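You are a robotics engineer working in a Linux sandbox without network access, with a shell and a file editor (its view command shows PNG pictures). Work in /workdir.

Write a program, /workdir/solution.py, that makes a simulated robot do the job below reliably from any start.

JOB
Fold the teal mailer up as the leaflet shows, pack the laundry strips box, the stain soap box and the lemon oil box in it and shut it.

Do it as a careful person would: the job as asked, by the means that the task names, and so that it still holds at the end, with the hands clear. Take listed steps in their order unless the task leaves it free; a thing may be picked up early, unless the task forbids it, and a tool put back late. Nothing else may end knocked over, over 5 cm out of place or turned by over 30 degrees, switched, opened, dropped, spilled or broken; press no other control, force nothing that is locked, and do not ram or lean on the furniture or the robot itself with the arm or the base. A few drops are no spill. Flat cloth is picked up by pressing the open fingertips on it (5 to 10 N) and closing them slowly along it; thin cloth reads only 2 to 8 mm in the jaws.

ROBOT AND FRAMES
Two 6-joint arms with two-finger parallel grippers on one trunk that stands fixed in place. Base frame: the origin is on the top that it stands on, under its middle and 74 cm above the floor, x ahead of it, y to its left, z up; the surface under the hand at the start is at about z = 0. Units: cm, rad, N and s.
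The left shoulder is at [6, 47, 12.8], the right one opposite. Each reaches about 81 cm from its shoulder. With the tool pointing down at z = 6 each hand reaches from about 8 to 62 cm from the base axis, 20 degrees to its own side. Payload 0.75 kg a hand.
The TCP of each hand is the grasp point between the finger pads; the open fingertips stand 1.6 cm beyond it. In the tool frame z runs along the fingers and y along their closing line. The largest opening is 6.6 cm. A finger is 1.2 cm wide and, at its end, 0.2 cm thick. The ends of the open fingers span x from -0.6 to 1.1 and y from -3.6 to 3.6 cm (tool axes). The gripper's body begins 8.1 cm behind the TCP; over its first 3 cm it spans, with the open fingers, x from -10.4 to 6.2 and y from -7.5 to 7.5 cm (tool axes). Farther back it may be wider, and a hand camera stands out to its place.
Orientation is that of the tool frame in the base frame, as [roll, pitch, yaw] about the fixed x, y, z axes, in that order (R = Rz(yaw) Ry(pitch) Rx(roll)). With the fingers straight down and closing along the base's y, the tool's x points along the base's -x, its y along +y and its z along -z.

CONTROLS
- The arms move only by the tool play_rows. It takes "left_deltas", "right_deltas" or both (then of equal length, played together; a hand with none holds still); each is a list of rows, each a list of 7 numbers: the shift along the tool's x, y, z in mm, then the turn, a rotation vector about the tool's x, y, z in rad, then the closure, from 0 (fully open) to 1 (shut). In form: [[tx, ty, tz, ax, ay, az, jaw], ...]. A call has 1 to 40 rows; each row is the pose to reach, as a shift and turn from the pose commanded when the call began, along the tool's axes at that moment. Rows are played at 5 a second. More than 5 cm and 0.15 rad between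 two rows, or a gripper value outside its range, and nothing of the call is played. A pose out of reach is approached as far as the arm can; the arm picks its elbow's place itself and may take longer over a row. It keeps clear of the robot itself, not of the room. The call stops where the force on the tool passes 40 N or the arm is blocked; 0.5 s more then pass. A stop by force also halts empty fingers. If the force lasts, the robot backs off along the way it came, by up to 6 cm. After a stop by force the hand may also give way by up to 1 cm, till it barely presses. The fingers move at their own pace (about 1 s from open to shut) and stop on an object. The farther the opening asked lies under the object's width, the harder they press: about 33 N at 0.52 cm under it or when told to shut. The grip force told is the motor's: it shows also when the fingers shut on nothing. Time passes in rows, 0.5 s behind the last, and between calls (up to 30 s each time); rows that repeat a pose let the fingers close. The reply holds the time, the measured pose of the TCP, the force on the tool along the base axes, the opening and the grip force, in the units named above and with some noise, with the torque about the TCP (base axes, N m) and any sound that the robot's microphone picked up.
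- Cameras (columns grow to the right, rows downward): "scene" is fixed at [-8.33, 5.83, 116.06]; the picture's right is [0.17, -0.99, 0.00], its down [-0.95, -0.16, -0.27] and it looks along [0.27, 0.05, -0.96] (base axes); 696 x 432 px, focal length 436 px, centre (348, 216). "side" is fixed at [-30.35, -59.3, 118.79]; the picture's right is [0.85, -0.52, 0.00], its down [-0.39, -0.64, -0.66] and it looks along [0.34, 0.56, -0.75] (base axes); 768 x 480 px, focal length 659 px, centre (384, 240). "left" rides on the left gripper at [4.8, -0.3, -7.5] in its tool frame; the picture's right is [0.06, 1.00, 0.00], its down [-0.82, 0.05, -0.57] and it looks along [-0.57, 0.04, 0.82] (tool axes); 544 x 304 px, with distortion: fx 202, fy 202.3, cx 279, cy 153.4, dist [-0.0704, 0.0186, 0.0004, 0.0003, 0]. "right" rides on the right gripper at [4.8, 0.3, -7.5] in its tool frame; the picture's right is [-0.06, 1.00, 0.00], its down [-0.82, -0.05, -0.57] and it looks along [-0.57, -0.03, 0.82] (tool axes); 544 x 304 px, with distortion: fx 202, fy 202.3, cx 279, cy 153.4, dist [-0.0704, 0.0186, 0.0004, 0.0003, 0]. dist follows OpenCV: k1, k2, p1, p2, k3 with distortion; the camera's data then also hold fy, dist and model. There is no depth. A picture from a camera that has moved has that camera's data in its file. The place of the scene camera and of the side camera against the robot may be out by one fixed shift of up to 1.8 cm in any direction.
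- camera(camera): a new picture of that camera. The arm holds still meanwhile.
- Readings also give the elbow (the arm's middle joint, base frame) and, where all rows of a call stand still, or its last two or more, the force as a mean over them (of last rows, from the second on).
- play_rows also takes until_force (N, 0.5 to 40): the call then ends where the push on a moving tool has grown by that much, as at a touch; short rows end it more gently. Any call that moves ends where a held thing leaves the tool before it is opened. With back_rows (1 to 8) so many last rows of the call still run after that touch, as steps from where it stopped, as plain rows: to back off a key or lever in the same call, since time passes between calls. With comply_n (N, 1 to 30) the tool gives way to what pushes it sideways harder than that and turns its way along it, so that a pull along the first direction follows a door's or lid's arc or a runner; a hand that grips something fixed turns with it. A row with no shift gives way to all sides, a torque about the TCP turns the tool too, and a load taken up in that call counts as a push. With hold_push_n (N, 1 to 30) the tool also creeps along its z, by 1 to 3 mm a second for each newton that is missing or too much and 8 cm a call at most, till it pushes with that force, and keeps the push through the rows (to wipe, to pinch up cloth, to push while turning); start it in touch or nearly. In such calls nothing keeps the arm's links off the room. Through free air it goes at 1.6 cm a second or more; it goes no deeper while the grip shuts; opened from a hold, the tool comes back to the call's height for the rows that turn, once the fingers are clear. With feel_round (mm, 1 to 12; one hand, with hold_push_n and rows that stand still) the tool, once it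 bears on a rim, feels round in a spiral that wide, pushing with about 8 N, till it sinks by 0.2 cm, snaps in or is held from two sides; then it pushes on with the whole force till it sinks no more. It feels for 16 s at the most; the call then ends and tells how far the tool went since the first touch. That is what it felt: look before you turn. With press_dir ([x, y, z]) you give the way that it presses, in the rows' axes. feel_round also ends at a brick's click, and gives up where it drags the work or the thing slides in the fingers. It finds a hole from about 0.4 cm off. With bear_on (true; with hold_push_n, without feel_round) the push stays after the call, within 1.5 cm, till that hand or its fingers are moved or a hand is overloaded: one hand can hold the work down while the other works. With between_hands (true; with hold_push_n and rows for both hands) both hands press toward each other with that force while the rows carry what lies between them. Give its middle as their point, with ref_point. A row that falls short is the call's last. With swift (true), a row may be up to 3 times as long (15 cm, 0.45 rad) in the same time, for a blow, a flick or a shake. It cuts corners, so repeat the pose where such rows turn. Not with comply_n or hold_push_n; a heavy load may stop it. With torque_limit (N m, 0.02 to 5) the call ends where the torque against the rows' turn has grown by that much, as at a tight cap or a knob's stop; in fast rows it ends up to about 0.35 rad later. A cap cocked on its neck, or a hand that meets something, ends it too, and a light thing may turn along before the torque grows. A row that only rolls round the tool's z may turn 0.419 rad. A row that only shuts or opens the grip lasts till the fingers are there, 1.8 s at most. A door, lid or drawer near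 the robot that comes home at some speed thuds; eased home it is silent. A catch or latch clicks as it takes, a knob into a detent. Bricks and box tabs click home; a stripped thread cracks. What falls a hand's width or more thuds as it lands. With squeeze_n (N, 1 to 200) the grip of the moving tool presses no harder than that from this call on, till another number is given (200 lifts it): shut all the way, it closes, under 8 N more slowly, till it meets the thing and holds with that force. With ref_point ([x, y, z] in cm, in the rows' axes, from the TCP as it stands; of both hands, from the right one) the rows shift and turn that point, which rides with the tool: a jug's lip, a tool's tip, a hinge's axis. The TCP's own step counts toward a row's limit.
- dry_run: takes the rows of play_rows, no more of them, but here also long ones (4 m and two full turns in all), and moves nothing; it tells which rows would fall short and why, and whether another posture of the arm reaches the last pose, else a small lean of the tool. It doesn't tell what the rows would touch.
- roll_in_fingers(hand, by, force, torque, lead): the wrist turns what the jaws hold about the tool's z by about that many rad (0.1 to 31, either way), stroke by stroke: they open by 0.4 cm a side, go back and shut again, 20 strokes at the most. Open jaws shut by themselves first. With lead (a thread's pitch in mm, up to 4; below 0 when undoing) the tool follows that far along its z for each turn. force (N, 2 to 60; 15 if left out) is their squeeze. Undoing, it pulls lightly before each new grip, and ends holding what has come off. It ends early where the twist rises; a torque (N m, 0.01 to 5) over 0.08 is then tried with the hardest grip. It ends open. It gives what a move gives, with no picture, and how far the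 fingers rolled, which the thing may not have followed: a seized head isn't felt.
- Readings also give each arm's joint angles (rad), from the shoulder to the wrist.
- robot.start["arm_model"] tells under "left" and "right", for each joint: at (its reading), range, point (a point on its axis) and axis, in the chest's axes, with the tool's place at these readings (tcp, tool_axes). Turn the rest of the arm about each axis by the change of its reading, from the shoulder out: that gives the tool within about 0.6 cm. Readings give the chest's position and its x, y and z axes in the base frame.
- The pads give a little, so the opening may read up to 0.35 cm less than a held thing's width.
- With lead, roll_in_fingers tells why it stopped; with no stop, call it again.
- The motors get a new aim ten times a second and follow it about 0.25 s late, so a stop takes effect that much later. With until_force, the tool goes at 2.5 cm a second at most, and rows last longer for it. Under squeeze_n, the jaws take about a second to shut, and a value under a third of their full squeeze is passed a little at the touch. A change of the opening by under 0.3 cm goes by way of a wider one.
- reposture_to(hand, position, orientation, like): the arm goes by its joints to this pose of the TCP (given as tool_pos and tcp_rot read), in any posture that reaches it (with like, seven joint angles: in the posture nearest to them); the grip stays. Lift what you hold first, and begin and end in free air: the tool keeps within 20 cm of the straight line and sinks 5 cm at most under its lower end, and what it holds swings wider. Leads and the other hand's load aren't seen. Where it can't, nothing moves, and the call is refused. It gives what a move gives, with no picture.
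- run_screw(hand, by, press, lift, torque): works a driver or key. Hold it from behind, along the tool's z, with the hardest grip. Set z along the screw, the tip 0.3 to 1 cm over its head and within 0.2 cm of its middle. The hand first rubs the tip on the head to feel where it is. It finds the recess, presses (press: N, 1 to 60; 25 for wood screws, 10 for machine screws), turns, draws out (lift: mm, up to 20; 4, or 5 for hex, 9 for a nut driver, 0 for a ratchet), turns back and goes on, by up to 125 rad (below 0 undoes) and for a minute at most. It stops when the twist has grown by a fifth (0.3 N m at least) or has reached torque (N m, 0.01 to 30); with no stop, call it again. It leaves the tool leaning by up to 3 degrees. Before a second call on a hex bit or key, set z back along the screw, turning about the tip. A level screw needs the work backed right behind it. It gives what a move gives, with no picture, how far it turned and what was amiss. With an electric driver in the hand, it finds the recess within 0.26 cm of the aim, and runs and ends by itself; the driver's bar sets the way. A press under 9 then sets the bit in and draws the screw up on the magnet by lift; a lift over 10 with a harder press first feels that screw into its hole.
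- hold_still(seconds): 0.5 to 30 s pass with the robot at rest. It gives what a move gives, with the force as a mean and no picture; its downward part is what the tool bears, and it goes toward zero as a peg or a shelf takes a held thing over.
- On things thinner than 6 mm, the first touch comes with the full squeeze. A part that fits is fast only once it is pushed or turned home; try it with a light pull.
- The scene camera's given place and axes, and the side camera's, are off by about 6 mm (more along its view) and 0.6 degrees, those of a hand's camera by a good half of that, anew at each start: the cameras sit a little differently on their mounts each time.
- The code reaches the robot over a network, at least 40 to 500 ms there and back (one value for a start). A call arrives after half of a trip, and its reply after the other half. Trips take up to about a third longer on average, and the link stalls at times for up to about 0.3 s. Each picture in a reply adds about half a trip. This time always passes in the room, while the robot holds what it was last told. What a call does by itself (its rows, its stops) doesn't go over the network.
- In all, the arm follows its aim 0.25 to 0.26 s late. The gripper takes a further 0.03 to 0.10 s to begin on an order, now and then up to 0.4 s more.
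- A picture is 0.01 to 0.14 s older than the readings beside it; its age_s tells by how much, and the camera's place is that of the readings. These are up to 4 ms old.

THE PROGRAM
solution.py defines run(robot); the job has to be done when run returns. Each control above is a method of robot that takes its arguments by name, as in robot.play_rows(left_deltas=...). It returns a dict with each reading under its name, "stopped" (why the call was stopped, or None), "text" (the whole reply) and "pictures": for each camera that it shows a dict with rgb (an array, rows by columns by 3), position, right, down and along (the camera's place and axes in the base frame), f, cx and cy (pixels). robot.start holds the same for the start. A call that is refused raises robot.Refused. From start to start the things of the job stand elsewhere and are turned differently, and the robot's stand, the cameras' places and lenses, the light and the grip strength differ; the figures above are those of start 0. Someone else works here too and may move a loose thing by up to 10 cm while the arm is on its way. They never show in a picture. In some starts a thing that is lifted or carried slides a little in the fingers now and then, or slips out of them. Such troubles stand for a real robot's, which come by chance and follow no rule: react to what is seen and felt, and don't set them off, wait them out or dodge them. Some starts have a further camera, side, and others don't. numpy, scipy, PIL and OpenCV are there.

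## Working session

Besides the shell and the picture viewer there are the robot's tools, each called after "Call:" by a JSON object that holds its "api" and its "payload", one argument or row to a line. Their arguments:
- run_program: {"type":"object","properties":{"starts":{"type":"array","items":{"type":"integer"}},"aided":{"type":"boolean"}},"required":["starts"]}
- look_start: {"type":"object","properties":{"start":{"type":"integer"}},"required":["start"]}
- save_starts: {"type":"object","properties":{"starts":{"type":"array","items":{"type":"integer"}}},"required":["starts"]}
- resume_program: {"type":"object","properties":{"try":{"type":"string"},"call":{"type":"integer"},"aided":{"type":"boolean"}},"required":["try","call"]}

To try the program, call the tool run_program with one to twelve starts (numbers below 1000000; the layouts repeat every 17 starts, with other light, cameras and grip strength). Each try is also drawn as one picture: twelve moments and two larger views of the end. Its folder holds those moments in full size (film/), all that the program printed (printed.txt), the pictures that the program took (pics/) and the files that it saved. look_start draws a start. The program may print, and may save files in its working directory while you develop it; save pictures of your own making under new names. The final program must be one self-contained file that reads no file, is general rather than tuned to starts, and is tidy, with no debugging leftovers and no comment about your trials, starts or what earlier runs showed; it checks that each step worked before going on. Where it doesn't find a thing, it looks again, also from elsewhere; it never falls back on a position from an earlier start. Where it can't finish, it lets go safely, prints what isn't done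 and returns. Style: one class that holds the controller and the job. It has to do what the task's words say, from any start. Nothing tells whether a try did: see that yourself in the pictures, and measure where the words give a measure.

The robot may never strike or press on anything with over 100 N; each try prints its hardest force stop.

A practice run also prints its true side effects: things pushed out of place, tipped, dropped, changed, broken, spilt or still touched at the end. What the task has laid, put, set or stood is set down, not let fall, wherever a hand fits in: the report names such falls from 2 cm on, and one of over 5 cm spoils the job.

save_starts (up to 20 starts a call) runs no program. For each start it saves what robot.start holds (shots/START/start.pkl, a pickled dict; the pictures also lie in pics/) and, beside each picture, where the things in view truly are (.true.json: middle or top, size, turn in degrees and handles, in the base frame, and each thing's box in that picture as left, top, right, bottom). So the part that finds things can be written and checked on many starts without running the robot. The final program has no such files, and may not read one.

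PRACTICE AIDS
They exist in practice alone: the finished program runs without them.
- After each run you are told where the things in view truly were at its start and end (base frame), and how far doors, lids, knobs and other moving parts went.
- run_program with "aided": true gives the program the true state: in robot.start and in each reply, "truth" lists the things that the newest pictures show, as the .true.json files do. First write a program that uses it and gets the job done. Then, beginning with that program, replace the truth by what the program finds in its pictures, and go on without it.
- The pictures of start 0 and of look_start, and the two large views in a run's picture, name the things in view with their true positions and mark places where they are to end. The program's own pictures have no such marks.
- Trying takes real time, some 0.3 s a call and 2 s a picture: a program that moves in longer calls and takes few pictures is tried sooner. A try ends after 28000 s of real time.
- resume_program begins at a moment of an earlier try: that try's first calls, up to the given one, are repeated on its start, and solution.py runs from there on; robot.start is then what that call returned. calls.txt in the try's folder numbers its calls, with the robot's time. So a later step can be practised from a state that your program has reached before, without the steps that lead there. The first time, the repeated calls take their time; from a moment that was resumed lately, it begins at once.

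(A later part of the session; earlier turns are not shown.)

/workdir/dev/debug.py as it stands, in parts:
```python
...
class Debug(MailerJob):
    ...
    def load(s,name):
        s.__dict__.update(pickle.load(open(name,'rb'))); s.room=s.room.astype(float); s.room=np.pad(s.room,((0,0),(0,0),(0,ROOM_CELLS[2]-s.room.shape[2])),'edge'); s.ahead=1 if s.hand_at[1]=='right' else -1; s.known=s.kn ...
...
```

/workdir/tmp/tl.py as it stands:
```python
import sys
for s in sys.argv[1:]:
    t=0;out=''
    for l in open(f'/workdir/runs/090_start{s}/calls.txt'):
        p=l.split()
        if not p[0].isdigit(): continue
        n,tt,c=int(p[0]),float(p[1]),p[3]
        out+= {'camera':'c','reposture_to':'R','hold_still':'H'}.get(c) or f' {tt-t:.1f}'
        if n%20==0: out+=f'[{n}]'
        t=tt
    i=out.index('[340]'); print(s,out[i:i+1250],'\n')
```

```bash
cd /workdir; cat tmp/sw2.py; (timeout 100 python tmp/hb.py 089 088 2>&1 | cut -c1-170 | head -150)
```

```text
import sys,pickle,glob,re; sys.path.insert(0,'/workdir/dev')
from job import *
np.set_printoptions(precision=2,suppress=True,linewidth=200)
for run in sorted(sum([glob.glob(f'/workdir/runs/{a}*') for a in sys.argv[1:]],[])):
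    try: _,_,calls=pickle.load(open(run+'/records.pkl','rb'))
    except Exception: continue
    L=open(run+'/log.txt').read()
    st={int(m.group(2)):int(m.group(1)) for m in re.finditer(r'(\d+) == (\d+)',L)}
    for k,h in((8,'right'),(9,'left')):
        if k not in st: continue
        on=False; out=[]; pre=None
        for c in calls:
            if not st[k]<c['n']<st.get(k+1,9999) or c['control']!='play_rows': continue
            r=c['reading']; T={x['name'][12:]:x for x in r['truth'] if 'teal' in x['name']}; g=lambda k:T.get(k,{}).get('now')
            q=np.degrees(np.delete(r[h+'_joint angles'],2))*JOINT_SIGN[h]+c['errors'][ERRORS_OF[h]][:6]; M=turn(UP,c['place'][2]); P,R=forward(h,q)[:2]; A=forward(h,c['aim'][h])[0]
            p=(P-c['place']*(1,1,0))@M
            if not on and (g(h+' inner wall') or 0)>80: on=True; out.append(f"PRE{pre} p{p.round(1)} e{((P-A)@M).round(1)}")
            if not on: pre=(g(h+' outer wall'),g(h+' wall top'),g(h+' inner wall'),'F',g('front wall'))
            if on:
                out.append(f"({g(h+' wall top')},{g(h+' inner wall')} F{g('front wall') or ''} B{g('back wall') or ''} w{r[h+'_grip_width']} z{p[2]:.1f}{' CLICK' if r.get('heard') else ''})")
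                if r.get('heard') or len(out)>5: break
        print(run.split('/')[-1],h[0],*out)
088_start34
   422 [-10.05   7.5    5.51] err [0.05 0.12 0.04] rot [0. 0. 0.] F [-1.  0.  5.] g 32.9 B 41.4 lid 2.5 est  t -0.0 i 0.0
   430 [-10.12   3.57   4.86] err [-0.03 -0.12  0.08] rot [41.2 -0.3 -0.9] F [-5. -1.  8.] g 32.9 B None lid None est  t 5.8 i 5.1
   431 [-10.05   2.77   4.37] err [ 0.05 -0.08  0.14] rot [51.3 -0.2  0.2] F [-6.  1.  8.] g 32.7 B None lid None est  t 5.8 i 5.0
   432 [-10.02   2.88   4.38] err [0.08 0.02 0.15] rot [51.8 -0.2  0.4] F [-3.  0.  7.] g 33.6 B 91.2 lid None est  t 69.3 i 110.7
   434 [-9.96  2.87  4.43] err [0.14 0.01 0.2 ] rot [51.8 -0.3  0.6] F [-4.  0.  8.] g 33.2 B 91.2 lid None est  t 68.3 i 111.7
088_start36
   363 [-10.19   7.28   5.02] err [-0.09 -0.04 -0.45] rot [0. 0. 0.] F [-5. -5. -0.] g 32.7 B 40.3 lid 2.7 est  t 0.0 i 0.0
   371 [-9.87  3.83  4.42] err [-0.24  0.11 -0.36] rot [40.8 -0.3  0.1] F [-5. -2.  3.] g 33.3 B None lid None est  t 5.6 i 4.8
   372 [-10.11   3.03   4.36] err [-0.01  0.17  0.13] rot [50.7 -0.5  0.4] F [-1. -0. 12.] g 33.1 B None lid None est  t 4.4 i 3.8
   373 [-10.21   3.19   4.39] err [-0.11  0.33  0.16] rot [51.4 -0.3 -0.2] F [-0.  1. 11.] g 33.2 B None lid None est  t 75.8 i 95.5
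   375 [-10.21   3.1    4.26] err [-0.11  0.25  0.04] rot [51.5 -0.2 -0.5] F [-0.  0. 11.] g 32.7 B None lid None est  t 78.3 i 101.9
088_start39
   378 [-10.31   7.21   5.41] err [-0.21 -0.04 -0.07] rot [0. 0. 0.] F [-1.  0.  5.] g 20.0 B 41.1 lid 3.2 est  t 0.0 i 0.0
   386 [-9.71  3.6   4.7 ] err [-0.12 -0.01 -0.08] rot [39.9  0.5  0.1] F [-4.  0.  5.] g 20.0 B 80.9 lid None est  t 5.3 i 4.6
   387 [-10.02   3.11   4.35] err [0.08 0.25 0.12] rot [49.9 -0.1 -0.1] F [ 2.  1. 10.] g 20.3 B 87.9 lid None est  t 4.4 i 3.8
   388 [-10.16   3.07   4.37] err [-0.06  0.22  0.14] rot [50.5  0.3 -0.4] F [-1.  1.  9.] g 19.9 B 87.8 lid None est  t 84.3 i 82.9
   390 [-10.12   3.     4.38] err [-0.02  0.15  0.16] rot [50.6  0.  -0. ] F [-1. -0. 13.] g 19.5 B 87.8 lid None est  t 74.2 i 98.0
088_start40
   509 [-10.08   7.59   5.16] err [ 0.02  0.07 -0.28] rot [0. 0. 0.] F [-2. -1.  3.] g 23.6 B 40.5 lid -0.5 est  t -0.0 i -0.0
   517 [-10.     3.84   4.58] err [-0.12  0.02 -0.2 ] rot [42.7 -0.4 -0.8] F [-5.  0.  4.] g 24.5 B None lid None est  t 5.7 i 4.9
   518 [-10.15   3.31   4.22] err [-0.05  0.46 -0.01] rot [52.7 -0.1 -0. ] F [-3.  2.  7.] g 23.5 B None lid None est  t 4.7 i 4.0
   519 [-10.14   3.3    4.24] err [-0.04  0.45  0.01] rot [53.1 -0.   0.3] F [-5.  0.  9.] g 23.8 B None lid None est  t 75.7 i 95.8
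   521 [-10.05   3.06   4.24] err [0.05 0.21 0.01] rot [53.1 -0.3  0.1] F [-2.  0.  6.] g 24.3 B None lid None est  t 70.1 i 109.9
088_start41
   365 [-10.13   7.45   5.29] err [-0.03  0.01 -0.16] rot [0. 0. 0.] F [0. 0. 7.] g 29.8 B 40.3 lid 2.4 est  t -0.0 i -0.0
   373 [-10.36   3.66   4.66] err [-0.08 -0.08 -0.12] rot [42.  -0.5 -0.3] F [-7.  0.  8.] g 29.5 B None lid None est  t 5.4 i 4.7
   374 [-10.13   3.09   4.57] err [-0.03  0.23  0.34] rot [51.8 -0.2  0.4] F [-9.  2. 12.] g 29.8 B None lid None est  t 4.7 i 4.0
   375 [-10.07   3.29   4.45] err [0.03 0.43 0.22] rot [52.1 -0.1  0.4] F [-6.  2. 10.] g 30.4 B 88.4 lid None est  t 71.7 i 102.5
   377 [-9.99  3.26  4.43] err [0.11 0.41 0.21] rot [52.2 -0.3  0.3] F [-3.  2.  8.] g 30.2 B 88.3 lid None est  t 70.1 i 109.9
088_start42
   356 [-10.2    7.18   5.15] err [-0.1  -0.04 -0.34] rot [0. 0. 0.] F [-1. -1.  4.] g 29.9 B 40.3 lid 5.3 est  t 0.0 i 0.1
   364 [-9.91  3.77  4.62] err [-0.1  -0.02 -0.16] rot [39.5 -0.4 -0.5] F [-5.  0.  7.] g 30.3 B None lid None est  t 5.7 i 5.0
   365 [-9.98  3.    4.13] err [ 0.12  0.14 -0.1 ] rot [49.6 -0.3 -0.1] F [-4.  2.  5.] g 29.9 B None lid None est  t 5.4 i 4.7
   366 [-10.06   3.04   4.12] err [ 0.04  0.19 -0.11] rot [49.8 -0.2  0.4] F [-5.  2.  6.] g 30.0 B None lid None est  t 77.9 i 92.2
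   368 [-10.04   2.91   4.14] err [ 0.06  0.06 -0.08] rot [49.9 -0.3  0.3] F [-3.  1.  6.] g 30.1 B None lid None est  t 71.4 i 103.0
088_start43
   371 [-10.06   7.37   5.28] err [ 0.04 -0.07 -0.17] rot [0. 0. 0.] F [0. 0. 6.] g 32.8 B 40.6 lid 0.8 est  t -0.0 i -0.0
   379 [-10.     3.53   4.69] err [-0.07 -0.11 -0.1 ] rot [42.  -0.1 -1.3] F [-5. -0.  6.] g 32.6 B None lid None est  t 6.0 i 5.2
   380 [-10.02   2.81   4.29] err [ 0.08 -0.05  0.06] rot [51.7 -0.3 -0.3] F [-4.  1.  8.] g 33.3 B None lid None est  t 5.7 i 4.9
   381 [-10.02   2.95   4.31] err [0.08 0.09 0.08] rot [51.9 -0.1 -0. ] F [-5.  1.  9.] g 32.8 B 90.7 lid None est  t 73.8 i 98.7
   383 [-9.92  2.87  4.36] err [0.18 0.01 0.13] rot [52.  -0.3 -0.3] F [-3.  1.  7.] g 33.1 B 90.6 lid None est  t 80.3 i 100.0
088_start44
   343 [-10.27   7.61   5.24] err [-0.17  0.08 -0.19] rot [0. 0. 0.] F [-4. -0.  2.] g 32.7 B 40.4 lid 2.3 est  t -0.1 i -0.1
   351 [-9.93  3.59  4.54] err [-0.08  0.   -0.24] rot [42.8 -0.3 -0.8] F [-4. -0.  4.] g 33.0 B None lid None est  t 6.3 i 5.5
   352 [-10.05   2.91   4.16] err [ 0.05  0.05 -0.07] rot [52.7 -0.5 -0.2] F [-5.  1.  6.] g 32.8 B None lid None est  t 5.3 i 4.6
   353 [-10.12   2.99   4.11] err [-0.02  0.14 -0.12] rot [53.  -0.3  0.2] F [-4.  1.  5.] g 32.7 B None lid None est  t 74.7 i 97.3
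   355 [-10.05   2.9    4.12] err [ 0.05  0.05 -0.11] rot [53.1 -0.5  0. ] F [-3.  1.  5.] g 33.2 B None lid None est  t 80.7 i 99.6
088_start46
   415 [-10.16   7.42   5.34] err [-0.06  0.1  -0.13] rot [0. 0. 0.] F [0. 1. 5.] g 30.1 B 38.9 lid 6.1 est  t -0.0 i -0.0
   423 [-9.8   3.72  4.82] err [-0.06  0.05  0.03] rot [40.7 -0.3 -1.3] F [-4.  0.  8.] g 30.5 B None lid None est  t 5.5 i 4.7
   424 [-9.81  2.85  4.31] err [ 0.29 -0.01  0.08] rot [50.9 -0.5 -0.5] F [-3.  2.  7.] g 30.0 B None lid None est  t 5.2 i 4.4
   425 [-9.89  2.88  4.31] err [0.21 0.02 0.08] rot [51.  -0.3 -0.1] F [-3.  2.  7.] g 30.1 B None lid None est  t 76.0 i 95.2
   427 [-9.86  2.87  4.26] err [0.24 0.01 0.03] rot [51.  -0.4  0.1] F [-2.  2.  7.] g 29.9 B 89.7 lid None est  t 80.8 i 99.5
088_start47
   378 [-10.15   7.18   5.15] err [-0.05 -0.06 -0.34] rot [0. 0. 0.] F [-0.  0.  4.] g 32.9 B 40.3 lid 3.6 est  t 0.0 i 0.0
   386 [-9.9   3.72  4.59] err [ 0.03  0.08 -0.19] rot [39.7 -0.1  0.6] F [-7.  1.  6.] g 32.8 B None lid None est  t 5.4 i 4.7
   387 [-9.94  2.95  4.16] err [ 0.16  0.1  -0.07] rot [49.4 -0.5  0.3] F [-4.  1.  6.] g 33.1 B None lid None est  t 5.3 i 4.5
   388 [-10.01   3.01   4.22] err [ 0.09  0.15 -0.01] rot [49.7 -0.2  0.6] F [-6.  2.  9.] g 32.9 B None lid None est  t 76.1 i 95.1
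   390 [-9.91  2.93  4.26] err [0.19 0.07 0.03] rot [50.  -0.3  0.3] F [-4.  1.  7.] g 32.9 B 88.5 lid None est  t 79.6 i 100.7
088_start48
   401 [-9.81  7.34  5.19] err [ 0.29  0.04 -0.29] rot [0. 0. 0.] F [-1. -1.  5.] g 33.0 B 42.2 lid -0.5 est  t -0.0 i -0.1
   409 [-10.09   3.85   4.55] err [-0.2   0.05 -0.23] rot [40.3 -0.1 -0.8] F [-5. -1.  5.] g 33.1 B None lid None est  t 5.5 i 4.8
   410 [-10.22   3.05   4.07] err [-0.12  0.2  -0.16] rot [50.5  0.1 -0. ] F [2. 2. 7.] g 33.0 B 92.1 lid None est  t 4.6 i 3.9
   411 [-10.39   3.16   4.05] err [-0.29  0.3  -0.17] rot [51.   0.4  0. ] F [2. 1. 9.] g 33.0 B 91.2 lid None est  t 68.8 i 110.7
   413 [-10.33   3.09   4.08] err [-0.23  0.24 -0.15] rot [51.1  0.3 -0. ] F [ 1.  1. 10.] g 33.3 B 91.2 lid None est  t 65.0 i 114.9
089_start34
   452 [-10.3    7.48   5.4 ] err [-0.2   0.1  -0.07] rot [0. 0. 0.] F [-1.  1.  5.] g 32.8 B 41.0 lid 2.9 est  t -0.2 i -0.2
   460 [-10.09   3.7    4.86] err [-0.   -0.14  0.07] rot [41.1 -0.1  0.1] F [-6.  0.  9.] g 33.6 B None lid None est  t 5.8 i 5.1
   461 [-10.08   2.95   4.37] err [ 0.02 -0.01  0.05] rot [49.8 -0.2  0.4] F [-5.  1.  8.] g 33.0 B None lid None est  t 5.8 i 5.0
   462 [-10.09   3.     4.39] err [0.01 0.03 0.07] rot [50.1 -0.1  0.7] F [-6. -0.  7.] g 32.6 B None lid None est  t 74.3 i 97.8
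   464 [-10.01   3.     4.43] err [0.09 0.04 0.11] rot [50.1 -0.3  0.6] F [-4.  1.  7.] g 32.9 B 91.1 lid None est  t 71.1 i 103.5
089_start35
   478 [-10.18   7.37   4.72] err [-0.08 -0.05 -0.73] rot [0. 0. 0.] F [-0. -1.  4.] g 22.4 B 40.4 lid 2.6 est  t 0.0 i -0.0
   486 [-10.23   4.12   4.12] err [-0.4   0.03 -0.66] rot [41.  -0.1 -1. ] F [-3. -1.  1.] g 22.3 B None lid None est  t 5.5 i 4.7
   487 [-10.48   2.99   3.79] err [-0.38  0.02 -0.53] rot [49.6  0.5  0.5] F [-0.  2.  1.] g 22.2 B None lid None est  t 4.4 i 3.8
   488 [-10.45   2.86   3.78] err [-0.35 -0.1  -0.54] rot [49.9  0.7  0.1] F [1. 0. 4.] g 22.1 B None lid None est  t 71.8 i 102.1
   490 [-10.23   2.7    3.77] err [-0.13 -0.26 -0.55] rot [49.8  0.4 -0. ] F [-1.  1.  3.] g 22.0 B 89.7 lid None est  t 70.0 i 110.0
089_start37
   447 [-10.15   7.05   5.33] err [-0.05 -0.16 -0.16] rot [0. 0. 0.] F [-0.  0.  1.] g 33.4 B 41.1 lid 3.4 est  t 0.2 i 0.1
   455 [-10.11   3.79   4.48] err [-0.43  0.06 -0.3 ] rot [39.6  0.4 -0.1] F [-5.  0.  4.] g 32.8 B None lid None est  t 5.9 i 5.2
   456 [-10.33   3.05   4.18] err [-0.23  0.09 -0.14] rot [48.1  0.4  0.5] F [-0.  0.  6.] g 33.5 B None lid None est  t 5.1 i 4.5
   457 [-10.42   3.06   4.11] err [-0.32  0.1  -0.21] rot [48.4  0.6  0.6] F [-4.  1.  6.] g 33.2 B None lid None est  t 69.2 i 109.5
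   459 [-10.34   3.     4.15] err [-0.24  0.04 -0.17] rot [48.5  0.4  0.2] F [ 0. -0.  8.] g 33.2 B 87.9 lid None est  t 79.7 i 100.6
089_start38
   478 [-10.08   7.14   5.46] err [ 0.02 -0.11 -0.02] rot [0. 0. 0.] F [1. 1. 5.] g 27.1 B 40.7 lid 3.7 est  t 0.1 i 0.0
   486 [-10.1    3.54   4.7 ] err [-0.05 -0.04 -0.08] rot [39.9  0.  -0.7] F [-4. -0.  6.] g 26.7 B None lid None est  t 5.6 i 4.8
   487 [-10.05   2.99   4.3 ] err [ 0.05  0.03 -0.02] rot [48.2  0.   0.3] F [-5.  1.  6.] g 27.2 B None lid None est  t 5.4 i 4.6
   488 [-10.08   3.     4.22] err [ 0.02  0.04 -0.1 ] rot [48.6  0.1  0.6] F [-3.  1.  5.] g 27.2 B None lid None est  t 71.4 i 102.8
   490 [-10.01   3.     4.28] err [ 0.09  0.04 -0.04] rot [48.6  0.   0.5] F [-3.  0.  6.] g 26.9 B None lid None est  t 70.4 i 109.6
089_start39
   398 [-10.19   7.15   5.22] err [-0.09 -0.2  -0.25] rot [0. 0. 0.] F [-1. -0.  2.] g 20.1 B 41.9 lid 0.2 est  t 0.1 i 0.0
   406 [-9.85  3.72  4.57] err [-0.19  0.03 -0.21] rot [40.9 -0.2 -0.1] F [-4.  1.  4.] g 20.0 B 82.7 lid None est  t 5.1 i 4.4
   407 [-10.12   3.31   4.24] err [-0.02  0.34 -0.08] rot [49.7 -0.1  0.5] F [1. 2. 7.] g 20.0 B 88.1 lid None est  t 4.6 i 3.9
   408 [-10.26   3.34   4.27] err [-0.16  0.38 -0.05] rot [50.3  0.2  0.6] F [-1.  1.  9.] g 19.7 B 88.1 lid None est  t 80.5 i 88.6
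   410 [-10.26   3.26   4.19] err [-0.16  0.3  -0.13] rot [50.3  0.1  0.7] F [-1.  1. 11.] g 20.4 B 88.2 lid None est  t 72.0 i 101.9
089_start45
   346 [-10.16   7.32   4.99] err [-0.06 -0.11 -0.47] rot [0. 0. 0.] F [2. 1. 5.] g 32.6 B 40.5 lid 3.6 est  t 0.3 i 0.4
   354 [-10.06   3.71   4.17] err [-0.18 -0.03 -0.61] rot [41.2  0.1 -1.7] F [-5.  1.  3.] g 32.5 B None lid None est  t 5.7 i 4.9
   355 [-10.21   3.04   3.77] err [-0.11  0.08 -0.56] rot [50.1  0.5 -0.1] F [-5.  3.  2.] g 33.4 B None lid None est  t 4.6 i 4.0
   356 [-10.26   3.11   3.75] err [-0.16  0.15 -0.57] rot [50.4  0.7  0.3] F [-4.  1.  1.] g 32.8 B None lid None est  t 76.3 i 94.7
   358 [-10.14   2.9    3.7 ] err [-0.04 -0.07 -0.62] rot [50.4  0.4 -0. ] F [-3.  1.  2.] g 32.9 B None lid None est  t 79.6 i 100.7
089_start48
   351 [-10.07   7.6    5.12] err [ 0.03  0.21 -0.35] rot [0. 0. 0.] F [1. 1. 6.] g 33.2 B 40.8 lid -0.5 est  t -0.1 i -0.1
   359 [-9.9   3.85  4.61] err [-0.22  0.08 -0.17] rot [41.7 -0.2 -0.5] F [-6. -1.  5.] g 33.2 B None lid None est  t 5.5 i 4.8
   360 [-10.07   3.06   4.17] err [ 0.03  0.1  -0.15] rot [50.1 -0.2  0.2] F [1. 1. 6.] g 32.7 B None lid None est  t 4.5 i 3.9
   361 [-10.12   2.99   4.21] err [-0.02  0.03 -0.11] rot [50.5  0.   0.1] F [1. 0. 8.] g 32.3 B 91.0 lid None est  t 69.6 i 110.6
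   363 [-10.16   2.94   4.16] err [-0.06 -0.03 -0.16] rot [50.5  0.1 -0.1] F [-0.  1.  8.] g 33.1 B 91.1 lid None est  t 69.5 i 110.5
089_start49
   385 [-10.25   7.43   5.29] err [-0.15 -0.   -0.17] rot [0. 0. 0.] F [0. 1. 6.] g 32.8 B 41.0 lid 1.5 est  t -0.0 i -0.0
   393 [-9.99  3.62  4.59] err [-0.06 -0.01 -0.19] rot [41.8 -0.  -0.7] F [-4. -0.  5.] g 32.8 B None lid None est  t 5.5 i 4.7
   394 [-10.08   2.98   4.14] err [ 0.02  0.02 -0.18] rot [50.4 -0.1 -0.6] F [-4.  1.  6.] g 33.0 B None lid None est  t 4.7 i 4.0
   395 [-10.13   3.02   4.15] err [-0.03  0.06 -0.17] rot [50.6  0.1 -0.1] F [-4.  1.  6.] g 32.7 B None lid None est  t 75.3 i 96.3
   397 [-10.11   2.95   4.17] err [-0.01 -0.02 -0.15] rot [50.7 -0.  -0.2] F [-3.  1.  5.] g 33.4 B 90.9 lid None est  t 75.1 i 105.1
089_start50
   436 [-10.28   7.37   5.45] err [-0.18  0.11 -0.03] rot [0. 0. 0.] F [-0. -0.  6.] g 25.1 B 40.5 lid 3.2 est  t 0.0 i -0.0
   444 [-9.69  3.59  4.97] err [-0.03  0.    0.19] rot [40.4 -0.1  0.1] F [-5. -1.  9.] g 25.1 B None lid None est  t 5.3 i 4.6
   445 [-9.89  2.91  4.41] err [ 0.21 -0.05  0.09] rot [49.1 -0.4 -0.9] F [3. 0. 8.] g 24.9 B None lid None est  t 5.3 i 4.4
   446 [-10.04   2.92   4.44] err [ 0.06 -0.04  0.12] rot [49.4 -0.2 -0.5] F [ 1. -1.  9.] g 24.8 B None lid None est  t 75.8 i 95.4
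   448 [-10.04   2.92   4.44] err [ 0.06 -0.04  0.12] rot [49.4 -0.2 -0.5] F [ 1. -0. 10.] g 24.7 B 90.8 lid None est  t 79.5 i 100.7
089_start57
   375 [-10.08   7.18   4.97] err [ 0.02 -0.08 -0.51] rot [0. 0. 0.] F [-4. -3.  0.] g 32.7 B 40.9 lid 3.2 est  t -0.0 i -0.1
   383 [-10.14   3.92   4.31] err [-0.32  0.16 -0.47] rot [40.1 -0.2  0.1] F [-5. -1.  3.] g 32.9 B None lid None est  t 5.7 i 4.9
   384 [-10.33   3.44   4.23] err [-0.23  0.48 -0.09] rot [49.1 -0.4  0.3] F [0. 1. 9.] g 32.7 B None lid None est  t 4.6 i 4.0
   385 [-10.47   3.45   4.06] err [-0.37  0.49 -0.26] rot [49.5 -0.1  0.3] F [-0.  2.  9.] g 32.9 B 84.7 lid None est  t 69.2 i 109.8
   387 [-10.34   3.16   4.03] err [-0.24  0.19 -0.29] rot [49.5 -0.2 -0.1] F [-1.  1.  9.] g 32.5 B 84.8 lid None est  t 69.7 i 110.3
089_start59
   441 [-10.18   7.42   5.04] err [-0.08 -0.04 -0.41] rot [0. 0. 0.] F [3. 0. 6.] g 33.0 B 40.7 lid 0.8 est  t -0.0 i -0.0
   449 [-10.05   3.81   4.39] err [-0.11 -0.02 -0.39] rot [41.9 -0.2 -1. ] F [-6.  2.  3.] g 33.4 B None lid None est  t 5.7 i 4.9
   450 [-10.07   3.17   3.99] err [ 0.03  0.21 -0.33] rot [50.4 -0.1 -0. ] F [-5.  2.  3.] g 32.5 B None lid None est  t 5.0 i 4.4
   451 [-10.13   3.12   3.96] err [-0.03  0.16 -0.36] rot [50.6  0.   0.2] F [-5.  2.  4.] g 33.3 B None lid None est  t 77.5 i 92.9
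   453 [-10.1    2.9    3.96] err [-0.   -0.06 -0.36] rot [50.6 -0.1 -0. ] F [-2.  0.  4.] g 33.4 B None lid None est  t 69.4 i 107.9
089_start64
   398 [-9.99  7.24  5.14] err [ 0.11  0.08 -0.36] rot [0. 0. 0.] F [-2.  0.  5.] g 27.7 B 40.5 lid 4.9 est  t -0.0 i -0.0
   406 [-10.24   3.79   4.64] err [-0.11  0.01 -0.14] rot [38.7  0.2  0.3] F [-6.  1.  4.] g 28.0 B None lid None est  t 5.4 i 4.7
   407 [-10.26   3.14   4.09] err [-0.16  0.18 -0.23] rot [47.5  0.1  0.4] F [-6.  1.  5.] g 27.8 B None lid None est  t 5.4 i 4.7
   408 [-10.18   3.11   4.18] err [-0.08  0.14 -0.14] rot [47.6 -0.   0.4] F [-2.  1.  5.] g 28.3 B None lid None est  t 73.6 i 99.4
   410 [-10.11   2.87   4.2 ] err [-0.01 -0.09 -0.13] rot [47.6 -0.4  0.3] F [-3.  1.  5.] g 28.1 B 88.2 lid None est  t 70.2 i 105.4
```

```bash
cd /workdir; timeout 100 python tmp/sw2.py 089 2>&1 | cut -c1-220 | head -120; grep -n "def work" -A45 src/c_*.py src/b_*.py | head -150
```

```text
089_start34 r PRE(86.5, 5.8, 5.0, 'F', None) p[ 9.7 -1.   2.5] e[-0.4  0.3  0.7] (74.3,97.8 F89.0 B w1.58 z2.5) (71.4,102.9 F B91.1 w1.41 z2.7) (71.1,103.5 F B91.1 w1.38 z2.7) (71.0,103.9 F B91.1 w1.42 z1.6) (69.7,106.6 
089_start34 l PRE(85.5, 5.7, 4.9, 'F', None) p[-9.6 -1.1  2.6] e[0.5 0.2 0.8] (73.1,100.0 F88.7 B w1.44 z2.6) (78.3,101.0 F87.4 B w1.32 z2.8) (79.5,100.8 F87.4 B w0.86 z3.0) (80.5,99.8 F87.4 B w0.9 z2.3 CLICK)
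089_start35 r PRE(85.4, 4.4, 3.8, 'F', None) p[-10.5   2.9   3.8] e[-0.4 -0.1 -0.5] (71.8,102.1 F84.9 B w0.21 z3.8) (69.5,108.2 F B89.7 w0.21 z3.8) (70.0,110.0 F B89.7 w0.21 z3.8) (80.3,100.1 F B89.7 w0.21 z3.8 CLICK)
089_start35 l PRE(85.5, 6.0, 5.2, 'F', None) p[10.2 -1.1  4.1] e[ 0.   0.1 -0.1] (81.7,86.7 F85.6 B w0.87 z4.1) (74.0,98.5 F85.6 B w0.87 z4.1) (73.5,99.3 F85.6 B w0.87 z4.1) (73.1,100.0 F83.9 B w0.87 z4.1) (70.8,104.2 F8
089_start37 r PRE(84.0, 5.1, 4.5, 'F', None) p[ 9.5 -1.3  2.7] e[-0.6 -0.   0.8] (69.2,109.5 F86.6 B w1.02 z2.7) (78.7,100.6 F B87.9 w1.31 z3.2) (79.7,100.6 F B87.9 w0.88 z3.2) (80.4,99.9 F B87.9 w0.86 z2.4 CLICK)
089_start37 l PRE(83.6, 5.9, 5.1, 'F', None) p[-9.4 -1.6  2.5] e[ 0.7 -0.3  0.7] (69.3,109.2 F86.3 B w1.05 z2.5) (76.0,103.8 F86.3 B w1.29 z2.8) (76.4,103.8 F86.3 B w0.87 z2.9) (80.9,99.4 F86.3 B w0.9 z2.2 CLICK)
089_start38 r PRE(85.4, 5.4, 4.6, 'F', None) p[ 9.7 -1.   2.5] e[-0.3  0.3  0.7] (71.4,102.8 F85.9 B w1.41 z2.5) (69.3,109.5 F B87.3 w1.32 z2.7) (70.4,109.6 F85.9 B w0.85 z2.9) (81.5,98.8 F B87.4 w0.95 z1.4 CLICK)
089_start38 l PRE(85.0, 5.7, 4.9, 'F', None) p[-9.3 -1.2  2.8] e[0.7 0.1 1. ] (78.4,91.5 F85.9 B w1.72 z2.8) (69.3,109.4 F85.9 B w1.29 z3.1) (70.2,109.8 F85.9 B w0.87 z3.3) (81.7,98.7 F85.4 B w0.93 z2.3 CLICK)
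089_start39 r PRE(85.0, 4.6, 3.9, 'F', None) p[ 9.3 -1.1  2.4] e[-0.7  0.2  0.6] (80.5,88.6 F85.5 B88.1 w1.9 z2.4) (72.7,100.6 F85.5 B88.2 w1.51 z2.9) (72.0,101.9 F85.5 B88.2 w1.41 z3.0) (71.7,102.5 F85.7 B88.2 w1.55 z1.
089_start39 l PRE(83.8, 5.7, 4.9, 'F', None) p[-9.1 -1.7  2.5] e[ 0.9 -0.4  0.7] (77.2,93.3 F85.8 B w1.78 z2.5) (69.4,108.8 F85.8 B w1.31 z3.0) (70.2,109.8 F85.8 B w0.9 z3.1) (82.9,97.5 F85.8 B w0.93 z1.4 CLICK)
089_start45 r PRE(85.9, 4.6, 4.0, 'F', None) p[ 9.4 -0.8  2.5] e[-0.6  0.5  0.7] (76.3,94.7 F87.0 B w1.68 z2.5) (78.2,101.1 F86.8 B w1.3 z2.6) (79.6,100.7 F86.8 B w0.87 z2.7) (80.3,100.0 F86.2 B w0.9 z2.1 CLICK)
089_start45 l PRE(84.2, 5.9, 5.2, 'F', None) p[-9.6 -1.2  2.4] e[0.4 0.1 0.6] (69.5,110.6 F84.7 B w0.88 z2.4) (69.3,109.5 F84.7 B w1.24 z2.8) (70.1,109.9 F84.7 B w0.87 z3.0) (80.6,99.7 F84.7 B w0.91 z2.4 CLICK)
089_start48 r PRE(84.9, 4.5, 3.9, 'F', None) p[ 9.6 -1.3  2.5] e[-0.5 -0.   0.7] (69.6,110.6 F B91.0 w0.88 z2.5) (69.2,109.7 F B91.1 w1.35 z2.9) (69.5,110.5 F B91.1 w0.88 z3.0) (80.7,99.7 F86.8 B w0.9 z1.7 CLICK)
089_start48 l PRE(84.7, 5.5, 4.8, 'F', None) p[-9.4 -1.1  2.7] e[0.6 0.2 0.9] (72.9,100.4 F86.0 B w1.46 z2.7) (69.4,109.1 F86.0 B w1.28 z2.9) (70.3,109.8 F86.0 B w0.87 z3.0) (81.2,99.1 F86.0 B w0.92 z1.7 CLICK)
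089_start49 r PRE(86.0, 4.7, 4.0, 'F', None) p[ 9.5 -0.9  2.5] e[-0.5  0.4  0.7] (75.3,96.3 F88.8 B w1.66 z2.5) (69.2,109.6 F B90.9 w1.24 z2.6) (75.1,105.1 F B90.9 w0.84 z2.9) (80.4,99.9 F B90.9 w0.88 z2.4 CLICK)
089_start49 l PRE(86.3, 5.5, 4.8, 'F', None) p[-9.6 -1.1  2.6] e[0.4 0.2 0.8] (73.6,99.2 F88.3 B w1.49 z2.6) (72.2,101.4 F88.3 B w1.47 z2.9) (71.8,102.1 F88.3 B w1.42 z2.9) (71.7,102.5 F88.1 B w1.52 z1.7) (69.4,109.2 F88
089_start50 r PRE(86.5, 5.3, 4.4, 'F', None) p[ 9.4 -1.   2.5] e[-0.6  0.3  0.7] (75.8,95.4 F87.7 B w1.69 z2.5) (78.2,101.1 F B90.7 w1.27 z2.6) (79.5,100.7 F B90.8 w0.9 z2.7) (80.5,99.8 F B90.8 w0.9 z1.5 CLICK)
089_start50 l PRE(84.0, 5.7, 4.9, 'F', None) p[-9.3 -1.5  2.4] e[ 0.8 -0.2  0.6] (75.6,95.9 F87.0 B w1.65 z2.4) (77.5,101.8 F87.0 B w1.19 z2.7) (78.4,101.8 F87.0 B w0.88 z2.8) (80.7,99.6 F87.0 B w0.9 z2.0 CLICK)
089_start57 r PRE(84.2, 4.6, 4.0, 'F', None) p[ 9.4 -1.3  2.1] e[-0.6  0.   0.3] (69.2,109.8 F B84.7 w1.0 z2.1) (69.3,109.4 F B84.8 w1.38 z2.9) (69.7,110.3 F B84.8 w0.85 z2.9) (74.9,105.3 F B84.8 w0.89 z1.8) (74.3,105.0 
089_start57 l PRE(85.8, 5.8, 5.0, 'F', None) p[-9.8 -1.   2.3] e[0.3 0.3 0.4] (69.4,108.1 F84.0 B w1.1 z2.3) (69.4,108.2 F84.0 B w1.39 z2.8) (70.0,110.1 F84.0 B w0.84 z2.8) (77.3,103.0 F84.0 B w0.86 z2.6) (78.1,101.2 F84
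089_start59 r PRE(86.4, 5.0, 4.4, 'F', None) p[ 9.4 -1.   2.5] e[-0.6  0.3  0.7] (77.5,92.9 F89.0 B w1.71 z2.5) (69.6,106.9 F89.0 B w1.28 z2.7) (69.4,107.9 F89.0 B w1.12 z2.8) (81.6,98.7 F B90.9 w0.93 z1.5 CLICK)
089_start59 l PRE(87.0, 5.8, 5.0, 'F', None) p[-9.5 -1.2  3. ] e[0.5 0.1 1.1] (81.1,87.6 F88.0 B w1.79 z3.0) (72.2,101.4 F88.0 B w1.41 z3.3) (72.2,101.5 F88.0 B w1.4 z3.4) (70.1,105.9 F84.6 B w1.38 z1.3) (69.5,107.5 F84.
089_start64 r PRE(84.2, 5.4, 4.7, 'F', None) p[ 9.3 -1.1  2.3] e[-0.7  0.2  0.5] (73.6,99.4 F86.7 B w1.59 z2.3) (70.7,104.3 F B88.2 w1.36 z2.5) (70.2,105.4 F B88.2 w1.28 z2.7) (69.6,107.0 F B88.2 w1.3 z1.4) (69.4,108.8 F
089_start64 l PRE(86.1, 5.5, 4.8, 'F', None) p[-9.5 -1.2  2.8] e[0.6 0.1 0.9] (77.4,93.1 F86.7 B w1.7 z2.8) (74.0,98.5 F86.7 B w1.56 z2.8) (73.3,99.7 F86.7 B w1.49 z2.9) (72.8,100.6 F86.7 B w1.59 z1.8) (70.7,104.4 F86.7 
src/b_arms.py:133:    def work(self, hand, path, thrust=0 * UP, **manner):
src/b_arms.py-134-        """Runs a path of the mailer's frame."""
src/b_arms.py-135-        self.follow(hand, self.on_table(path), thrust=thrust @ turn(UP, -self.place[2]), **manner)
src/b_arms.py-136-
src/b_arms.py-137-    def on_table(self, path, place=None):
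src/b_arms.py-138-        place = self.place if place is None else place
src/b_arms.py-139-        return [(placed(point[None], place)[0], turn(UP, place[2]) @ rotation, opening)
src/b_arms.py-140-                for point, rotation, opening in path]
src/b_arms.py-141-
src/b_arms.py-142-    def unplaced(self, points):
src/b_arms.py-143-        """Points of the base frame in the mailer's frame."""
src/b_arms.py-144-        return (points - self.place * (1, 1, 0)) @ turn(UP, self.place[2])
src/b_arms.py-145-
src/b_arms.py-146-    def jaws(self, hand, opening, squeeze=200):
src/b_arms.py-147-        row = [0.] * 6 + [float(np.clip(1 - opening / WIDE, 0, 1))]
src/b_arms.py-148-        stopped = self.call('play_rows', **{hand + '_deltas': [row, row]}, squeeze_n=squeeze)
src/b_arms.py-149-        self.opening[hand] = min(opening, WIDE)
src/b_arms.py-150-        if stopped and 'left the tool' not in stopped:
src/b_arms.py-151-            raise InterruptedError(stopped)
src/b_arms.py-152-        if stopped:
src/b_arms.py-153-            self.reposture(hand, self.aim[hand])
src/b_arms.py-154-
src/b_arms.py-155-    def withdraw(self, hand, distance=8):
src/b_arms.py-156-        """Stops pressing, lets go of whatever is in the jaws and draws the fingers out."""
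src/b_arms.py-157-        if self.width(hand) > self.opening[hand] + .1:
src/b_arms.py-158-            self.follow(hand, [self.pose(hand)])
src/b_arms.py-159-            self.jaws(hand, self.width(hand) + 3)
src/b_arms.py-160-        pose = moved(self.pose(hand), .5 * UP)
src/b_arms.py-161-        self.follow(hand, [pose, moved(pose, back=distance)], step=2.5)
src/b_arms.py-162-        self.engaged.remove(hand)
src/b_arms.py-163-
src/b_arms.py-164-    def let_go(self):
src/b_arms.py-165-        """After a mishap: takes the hands out from wherever they have got to."""
src/b_arms.py-166-        for hand in self.engaged[::-1]:
src/b_arms.py-167-            for _ in range(3):
src/b_arms.py-168-                try:
src/b_arms.py-169-                    self.reposture(hand, self.joints(hand))
src/b_arms.py-170-                    self.withdraw(hand)
src/b_arms.py-171-                    break
src/b_arms.py-172-                except self.snags as snag:
src/b_arms.py-173-                    print(f'The {hand} hand met something on its way out: {snag}')
src/b_arms.py-174-        self.engaged = []
src/b_arms.py-175-        self.watching = {}
src/b_arms.py-176-
src/b_arms.py-177-    # ------------------------------------------------------------------------- keeping out of harm
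src/b_arms.py-178-
```

```bash
cd /workdir; nproc; for d in runs/090_start*; do echo $d $(stat -c '%y' $d/calls.txt | cut -c12-19) $(ls -l --time-style=+%T $d/pics 2>/dev/null | sed -n '2p;$p' | awk '{print $6}') $(wc -l < $d/calls.txt); done; cat > tmp/bmin.py <<'E'
import sys,pickle,glob,re
for run in sorted(glob.glob('/workdir/runs/089*')):
    try: _,_,calls=pickle.load(open(run+'/records.pkl','rb'))
    except Exception as e: print(e); continue
    L=open(run+'/log.txt').read()
    st={int(m.group(2)):int(m.group(1)) for m in re.finditer(r'(\d+) == (\d+)',L)}
    out=[]
    for c in calls:
        if st[9]-6<c['n']<st.get(10,9999):
            T={x['name'][12:]:x for x in c['reading']['truth'] if 'teal' in x['name']}
            b=T.get('back wall',{}).get('now')
            if b is not None and (not out or abs(out[-1]-b)>.25): out.append(b)
    print(run[-7:],out)
E
cd dev && timeout 100 python ../tmp/bmin.py; grep -n "^EAR\|^HALF\|^OUTER\|^INNER\|^FRONT\|^FINISHED\|^LID\|ear'" ../src/a_*.py | head -20
```

```text
2
runs/090_start104 00:00:00 00:00:00 00:00:00 803
runs/090_start105 00:00:00 00:00:00 00:00:00 885
runs/090_start106 00:00:00 00:00:00 00:00:00 887
runs/090_start107 00:00:00 00:00:00 00:00:00 872
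runs/090_start108 00:00:00 00:00:00 00:00:00 578
runs/090_start109 00:00:00 00:00:00 00:00:00 690
runs/090_start110 00:00:00 00:00:00 00:00:00 775
runs/090_start111 00:00:00 00:00:00 00:00:00 735
runs/090_start112 00:00:00 00:00:00 00:00:00 754
runs/090_start113 00:00:00 00:00:00 00:00:00 708
runs/090_start114 00:00:00 00:00:00 00:00:00 752
runs/090_start115 00:00:00 00:00:00 00:00:00 783
start34 [86.8, 86.5]
start35 [89.8, 86.4]
start37 [87.7, 85.8]
start38 [87.5, 86.4]
start39 [88.4, 87.1]
start45 [90.6, 89.2, 84.7]
start48 [91.1, 90.7, 88.8]
start49 [90.7, 89.8]
start50 [91.1, 90.4, 87.3]
start57 [83.7]
start59 [90.7, 90.3, 87.4]
start64 [88.3]
202:HALF_U, HALF_V = 10.33, 6.4      # half the base
204:LID_HINGE, TUCK_HINGE, WING_HINGE, EAR_HINGE = 13.5, 25.97, 9.2, 10.0
206:FINISHED = {'outer': 90., 'top': 82.5, 'inner': 97., 'front ear': 90., 'back ear': 90.}    # a latched side
234:                ('front ear', 'front', EAR_HINGE, mirrored(ear, 1, -1)),
235:                ('back ear', 'back', EAR_HINGE, ear),
```

```bash
cd /workdir; sed -n 198,245p src/a_*.py; sed -n 60,132p src/b_arms.py; python tmp/tl.py 106 109 | cut -c1-1300
```

```text
# -------------------------------------------------------------------------------------- the mailer

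MID = 0.15                       # half the card's thickness
HALF_U, HALF_V = 10.33, 6.4      # half the base
WALL, WALL_TOP, INNER_WALL, FRONT_WALL = 7.09, 0.67, 6.7, 6.9
LID_HINGE, TUCK_HINGE, WING_HINGE, EAR_HINGE = 13.5, 25.97, 9.2, 10.0
SIDES = (1, -1)                  # right, left
FINISHED = {'outer': 90., 'top': 82.5, 'inner': 97., 'front ear': 90., 'back ear': 90.}    # a latched side


def blank_panels():
    """Each panel of the flat blank: its parent, a point on its hinge, the hinge's axis, its outline."""
    def both(half):
        return half + [(-u, v) for u, v in half[::-1]]

    def mirrored(outline, across, along=1):
        return [(across * u, along * v) for u, v in outline][::across * along]

    ear = [(10, 6.75), (15.4, 6.75), (15.75, 7.1), (15.75, 11.7), (13.45, 12.95), (10, 13.2)]
    wing = [(9.2, 13.9), (10.6, 14.35), (11.45, 14.8), (12.7, 15.8), (13.8, 17.1), (14.7, 18.4),
            (15.2, 19.2), (15.2, 23.2), (9.2, 25.3)]
    panels = {
        'base': (None, (0, 0), U, both([(10.33, -6.4), (10.33, 6.4)])),
        'front': ('base', (0, -HALF_V), -U,
                  both([(.01, -12.3), (.7, -12.6), (1, -13.3), (10, -13.3), (10, -6.4)])),
        'back': ('base', (0, HALF_V), U, both([(10, 6.4), (10, 13.5)])),
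        'lid': ('back', (0, LID_HINGE), U, both([(9.2, 13.5), (9.2, 25.97)])),
        'tuck': ('lid', (0, TUCK_HINGE), U,
                 both([(8.65, 25.97), (8.65, 30.4), (8.4, 31.4), (7.7, 32.1), (6.65, 32.4)])),
    }
    for side in SIDES:
        for name, parent, hinge, outline in (
                ('outer', 'base', 10.33, [(10.33, -6.45), (17.42, -6.45), (17.42, 6.45), (10.33, 6.45)]),
                ('top', ('outer', side), 17.42, [(17.42, -6.1), (18.09, -6.1), (18.09, 6.1), (17.42, 6.1)]),
                ('inner', ('top', side), 18.09, [(18.09, -6.05), (24.8, -5.75), (24.8, 5.75), (18.09, 6.05)]),
                ('front ear', 'front', EAR_HINGE, mirrored(ear, 1, -1)),
                ('back ear', 'back', EAR_HINGE, ear),
                ('wing', 'lid', WING_HINGE, wing)):
            panels[name, side] = (parent, (side * hinge, 0), -side * V, mirrored(outline, side))
    return {name: (parent, vec(*pivot, MID), axis, np.c_[outline, np.full(len(outline), MID)])
            for name, (parent, pivot, axis, outline) in panels.items()}


PANELS = blank_panels()
NAMES = list(PANELS)
HINGES = NAMES[1:]
PANEL_MAP = np.full((700, 700), -1, np.int32)
    def command(self, hand, joints, forces=0 * UP):
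        """TCP poses to send so that the soft arm truly passes these joint angles, exerting these forces."""
        tip, rotation, pivots, axes = forward(hand, joints)

        def torque(point, force):
            return dot(axes, np.cross(point[:, None] - pivots, force[..., None, :])) / 100

        weight = (torque(pivots[:, 1:3].mean(1), -7.8 * UP) * (1, 1, 0, 0, 0, 0)
                  + torque(pivots[:, 2:4].mean(1), -6.9 * UP) * (1, 1, 1, 0, 0, 0)
                  + torque(tip + rotation @ vec(-.8, 0, -13.6), -8.8 * UP))
        ways = []
        for row in joints:
            self.last_way[hand] = np.clip(self.last_way[hand] + (row - self.aim[hand]) / .17, -1, 1)
            self.aim[hand] = row
            ways.append(self.last_way[hand])
        tip, rotation, _, _ = forward(hand, (
            joints - self.offsets(hand) - SAG_PER_WEIGHT * weight + GIVE_PER_PUSH * torque(tip, forces)
            + ways * (FRICTION + FRICTION_PER_WEIGHT * abs(weight))))
        return tip - TCP_TO_TIP * rotation[..., 2], rotation

    def reposture(self, hand, joints, splits=2):
        """Moves straight in joint space, in halves where the robot won't do it at once."""
        start = self.aim[hand]
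        (point,), (rotation,) = self.command(hand, joints[None])
        try:
            stopped = self.call('reposture_to', hand=hand, position=point.tolist(),
                                orientation=Rotation.from_matrix(rotation).as_euler('xyz').tolist(),
                                like=np.insert(np.radians(joints * JOINT_SIGN[hand]), 2, 0).tolist())
        except self.robot.Refused:
            self.aim[hand] = start
            if not splits:
                raise
            half = (start + joints) / 2
            half[4] = np.copysign(max(abs(half[4]), 18), half[4])
            self.reposture(hand, half, splits - 1)
            self.reposture(hand, joints, splits - 1)
            return
        self.sent[hand] = point, rotation
        if stopped:
            self.aim[hand] = self.joints(hand)
            raise InterruptedError(stopped)

    def follow(self, hand, path, push=0, step=1.5, fragile=False, thrust=0 * UP):
        """Runs a path of the base frame, pressing down with `push` newtons where it touches.

        `thrust` is a further force for each pose. Card that slips from the fingers is no reason to
        stop, unless the load is `fragile`.
        """
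        self.watching.pop(hand, None)
        efforts = np.c_[[pose[2] for pose in path], np.broadcast_to(thrust - push * UP, (len(path), 3))]
        poses = [(*self.pose(hand)[:2], np.r_[self.opening[hand], efforts[0, 1:]]),
                 *((*pose[:2], effort) for pose, effort in zip(path, efforts))]
        points, rotations, efforts = (part[1:] for part in dense(poses, step, 4.5))
        openings, forces = efforts[:, 0], efforts[:, 1:]
        joints = min(inverse(hand, points, rotations)[0], key=lambda way: length(way[0] - self.aim[hand]))
        commands = zip(*self.command(hand, joints, forces), np.c_[openings, np.arange(len(joints))])
        commands = dense([(*self.sent[hand], vec(self.opening[hand], 0)), *commands], 4.5, 8)
        for first in range(1, len(commands[0]), 40):
            (origin, axes), (shifts, turns, jaws) = self.sent[hand], (part[first:first + 40] for part in commands)
            deltas = np.c_[(shifts - origin) @ axes * 10, Rotation.from_matrix(axes.T @ turns).as_rotvec(),
                           np.clip(1 - jaws[:, 0] / WIDE, 0, 1)]
            stopped = self.call('play_rows', **{hand + '_deltas': deltas.tolist()})
            self.sent[hand], self.opening[hand] = (shifts[-1], turns[-1]), jaws[-1, 0]
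            if stopped:
                row = re.search(r'row (\d+)', stopped)
                self.opening[hand], reached = jaws[min(int(row.group(1)), len(jaws)) - 1 if row else -1]
                if fragile or 'left the tool' not in stopped or OTHER[hand] + ' hand' in stopped:
                    raise InterruptedError(stopped)
                self.reposture(hand, self.joints(hand))
                rest = slice(int(reached), None)
                self.follow(hand, list(zip(points, rotations, openings))[rest], 0, step, thrust=forces[rest])
                return

106 [340] 1.6R 1.4RcccR 1.5R 1.8ccc 2.8 1.5 1.0 8.7 6.0 0.9[360]R 1.6R 0.9 1.4 1.7R 1.5R 2.3cccRR 1.4ccc 2.8[380] 1.8 1.0 5.5 0.8 0.9 1.8 1.7R 1.4RcccR 1.7R 1.8ccc[400] 2.9 1.4 1.4 8.7 1.8 1.5R 1.7R 0.9 1.4 1.6R 1.6R 2.3cccR[420] 1.5ccc 2.9 1.5 1.0 2.6 0.8 0.8 2.3 1.7R 1.5RcccR 1.5[440]RR 1.8ccc 2.9 1.5 1.0 8.7 6.0 0.9R 1.7R 0.9 1.4 1.6R 1.9[460]R 1.4cccR 1.4ccc 2.9 1.5 1.1 2.0 0.8 0.9 1.8 1.7R 1.4[480]cccR 1.5R 1.8ccc 2.8 1.5 1.4 8.7 1.8 1.6R 1.7R 0.9[500] 1.8 1.7R 1.8R 1.5cccR 1.5ccc 2.8 1.4 1.1 3.0 0.9 0.8[520] 1.4 1.7R 1.5RcccR 1.4R 1.8ccc 2.1 1.4 3.4cc[540]c 2.6 2.1 2.0 3.9 1.0 8.3 1.7 1.1 1.8 1.5 1.0 2.0 2.3 1.5 2.4 0.8 2.2 1.2 2.1[560] 0.8 2.2 1.2 2.5 1.0 1.3R 1.7R 0.9 1.4 1.7RR 1.4R 1.6ccc[580]R 1.4Rccc 2.3 1.5 2.4ccc 2.5 3.8 1.1 3.4 1.3 1.2 1.8 2.0[600] 1.2 2.1 2.4 1.2 2.3 0.8 1.7 1.2 2.1 0.8 1.7 1.2 2.3 1.5 1.2R 1.7R 0.9 1.4[620] 1.7RRR 1.4R 2.3cccR 1.4ccc 2.8 1.5 1.2 2.9 0.8[640] 0.9 1.4 1.7R 1.5RcccR 1.4ccc 2.9 1.5 1.0 2.5 0.8 0.9[660] 1.8 1.8R 1.4RcccR 1.5Rccc 2.4 1.6 2.5ccc[680] 2.6 4.7 1.2 3.5 1.2 1.3 1.8 1.4 1.3 2.0 2.6 1.9 2.2 0.8 1.7 1.4 2.1 0.8 1.7 1.2[700] 2.3 1.1 1.4R 1.6R 0.8 1.5 1.7RRR 1.9R 2.3cccR 1.4[720]ccc 2.9 1.4 1.0 3.5 0.8 0.9 1.4 1.7R 1.4RcccR 1.5R[740]ccc 2.3 1.4 2.5ccc 2.6 4.6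 1.1 3.9 1.8 1.2 1.8 1.5 1 

109 [340]R 1.8ccc 3.0 1.5 1.0 2.1 0.9 0.8 1.5 1.6R 1.5cccR 1.5[360]R 1.8ccc 2.1 1.4 3.3ccc 2.6 2.1 2.1 3.8 1.1 8.2 1.3 1.3 1.8[380] 1.5 1.2 2.1 1.8 1.5 2.3 0.8 1.5 1.5 2.0 1.0 1.4 1.5 2.3 1.3 1.3R 1.7R 0.8[400] 1.5 1.9RR 1.5R 1.5cccR 1.9Rccc 2.3 1.4 2.5c[420]cc 2.5 3.8 1.1 1.8R 0.9 1.4 1.7R 0.8 1.5 1.6RR 1.5Rcc[440]cR 1.4ccc 3.0 1.4 1.1 2.7 0.9 0.8 1.5 1.6RR 1.4ccc[460]R 1.5Rccc 2.3 1.4 2.5ccc 2.5 3.9 1.0 3.6 1.9 1.0 1.9 1.9[480] 1.3 1.8R 0.8 1.5 1.6R 0.8 1.5 1.7RRR 1.4R 1.6cccR[500] 1.5ccc 2.9 1.5 1.0 2.7 0.8 0.9 1.5 1.6RR 1.7cccR 1.7[520]Rccc 2.1 1.7 3.3ccc 2.5 4.0 1.0 3.7 1.3 1.4 1.9 2.0 1.5 2.0[540] 2.2 1.2 2.3 0.9 2.1 1.7 2.0 0.9 1.7 1.2 2.3 1.6 1.2R 1.6R 0.9 1.4 1.7R[560]RR 1.5R 1.5cccR 1.5ccc 3.1 1.4 1.3 2.6 0.9 0.9 1.4[580] 1.7RR 1.5cccR 1.5ccc 3.1 1.5 1.0 2.7 0.8 0.9 1.5 1.6[600]RR 1.5cccR 1.5Rccc 2.1 1.6 3.3ccc 2.5 3.9[620] 1.0 3.5 1.7 1.5 1.9 1.4 1.8 2.0 1.7 1.2 2.3 0.9 1.6 1.3 2.0 0.9 1.7 1.5 2.2 1.6[640] 1.3R 1.7R 0.8 1.5 1.6RRRR 1.4R 1.6cccR 1.5R[660]ccc 2.1 1.5 3.2ccc 2.6 3.9 1.0 2.6R 1.0 1.5 1.7R 0.9 1.5[680] 1.6RRR 1.4R 1.0ccc 
```

```bash
cd /workdir; ls runs/090_start106 runs/090_start106/film runs/090_start106/pics | head -40; grep -rl "front wall" runs/090_start106 | head; cat runs/090_start109/printed.txt | head -30; ls runs | tail -20
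```

```text
runs/090_start106:
calls.txt
film
film.png
pics
printed.txt
solution.py

runs/090_start106/film:
00_0s.png
01_137s.png
02_374s.png
03_612s.png
04_729s.png
05_877s.png
06_992s.png
07_1047s.png
08_1136s.png
09_1224s.png
10_1300s.png
11_1375s.png

runs/090_start106/pics:
000_left.json
000_left.png
000_right.json
000_right.png
000_scene.json
000_scene.png
000_side.json
000_side.png
001_scene.json
001_scene.png
002_scene.json
002_scene.png
003_scene.json
003_scene.png
005_left.json
005_left.png
008_left.json
runs/090_start106/solution.py
Starting the step afresh: stopped in row 6 (right hand): the force on the tool passed its limit at 42 N (the readings are from after the stop); the commanded pose is now the measured one
Starting the step afresh: stopped in row 6 (right hand): the force on the tool passed its limit at 45 N (the readings are from after the stop); the commanded pose is now the measured one
Starting the step afresh: stopped in row 10 (right hand): the force on the tool passed its limit at 42 N (the readings are from after the stop); the commanded pose is now the measured one
Stopped, since it did not take in 6 tries. Not done: fold the right side wall; fold the left side wall; pack the laundry strips box; pack the stain soap box; pack the lemon oil box; fold the tuck flap; fold the right wing; fold the left wing; shut the lid
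089_start39
089_start45
089_start48
089_start49
089_start50
089_start57
089_start59
089_start64
090_start104
090_start105
090_start106
090_start107
090_start108
090_start109
090_start110
090_start111
090_start112
090_start113
090_start114
090_start115
```

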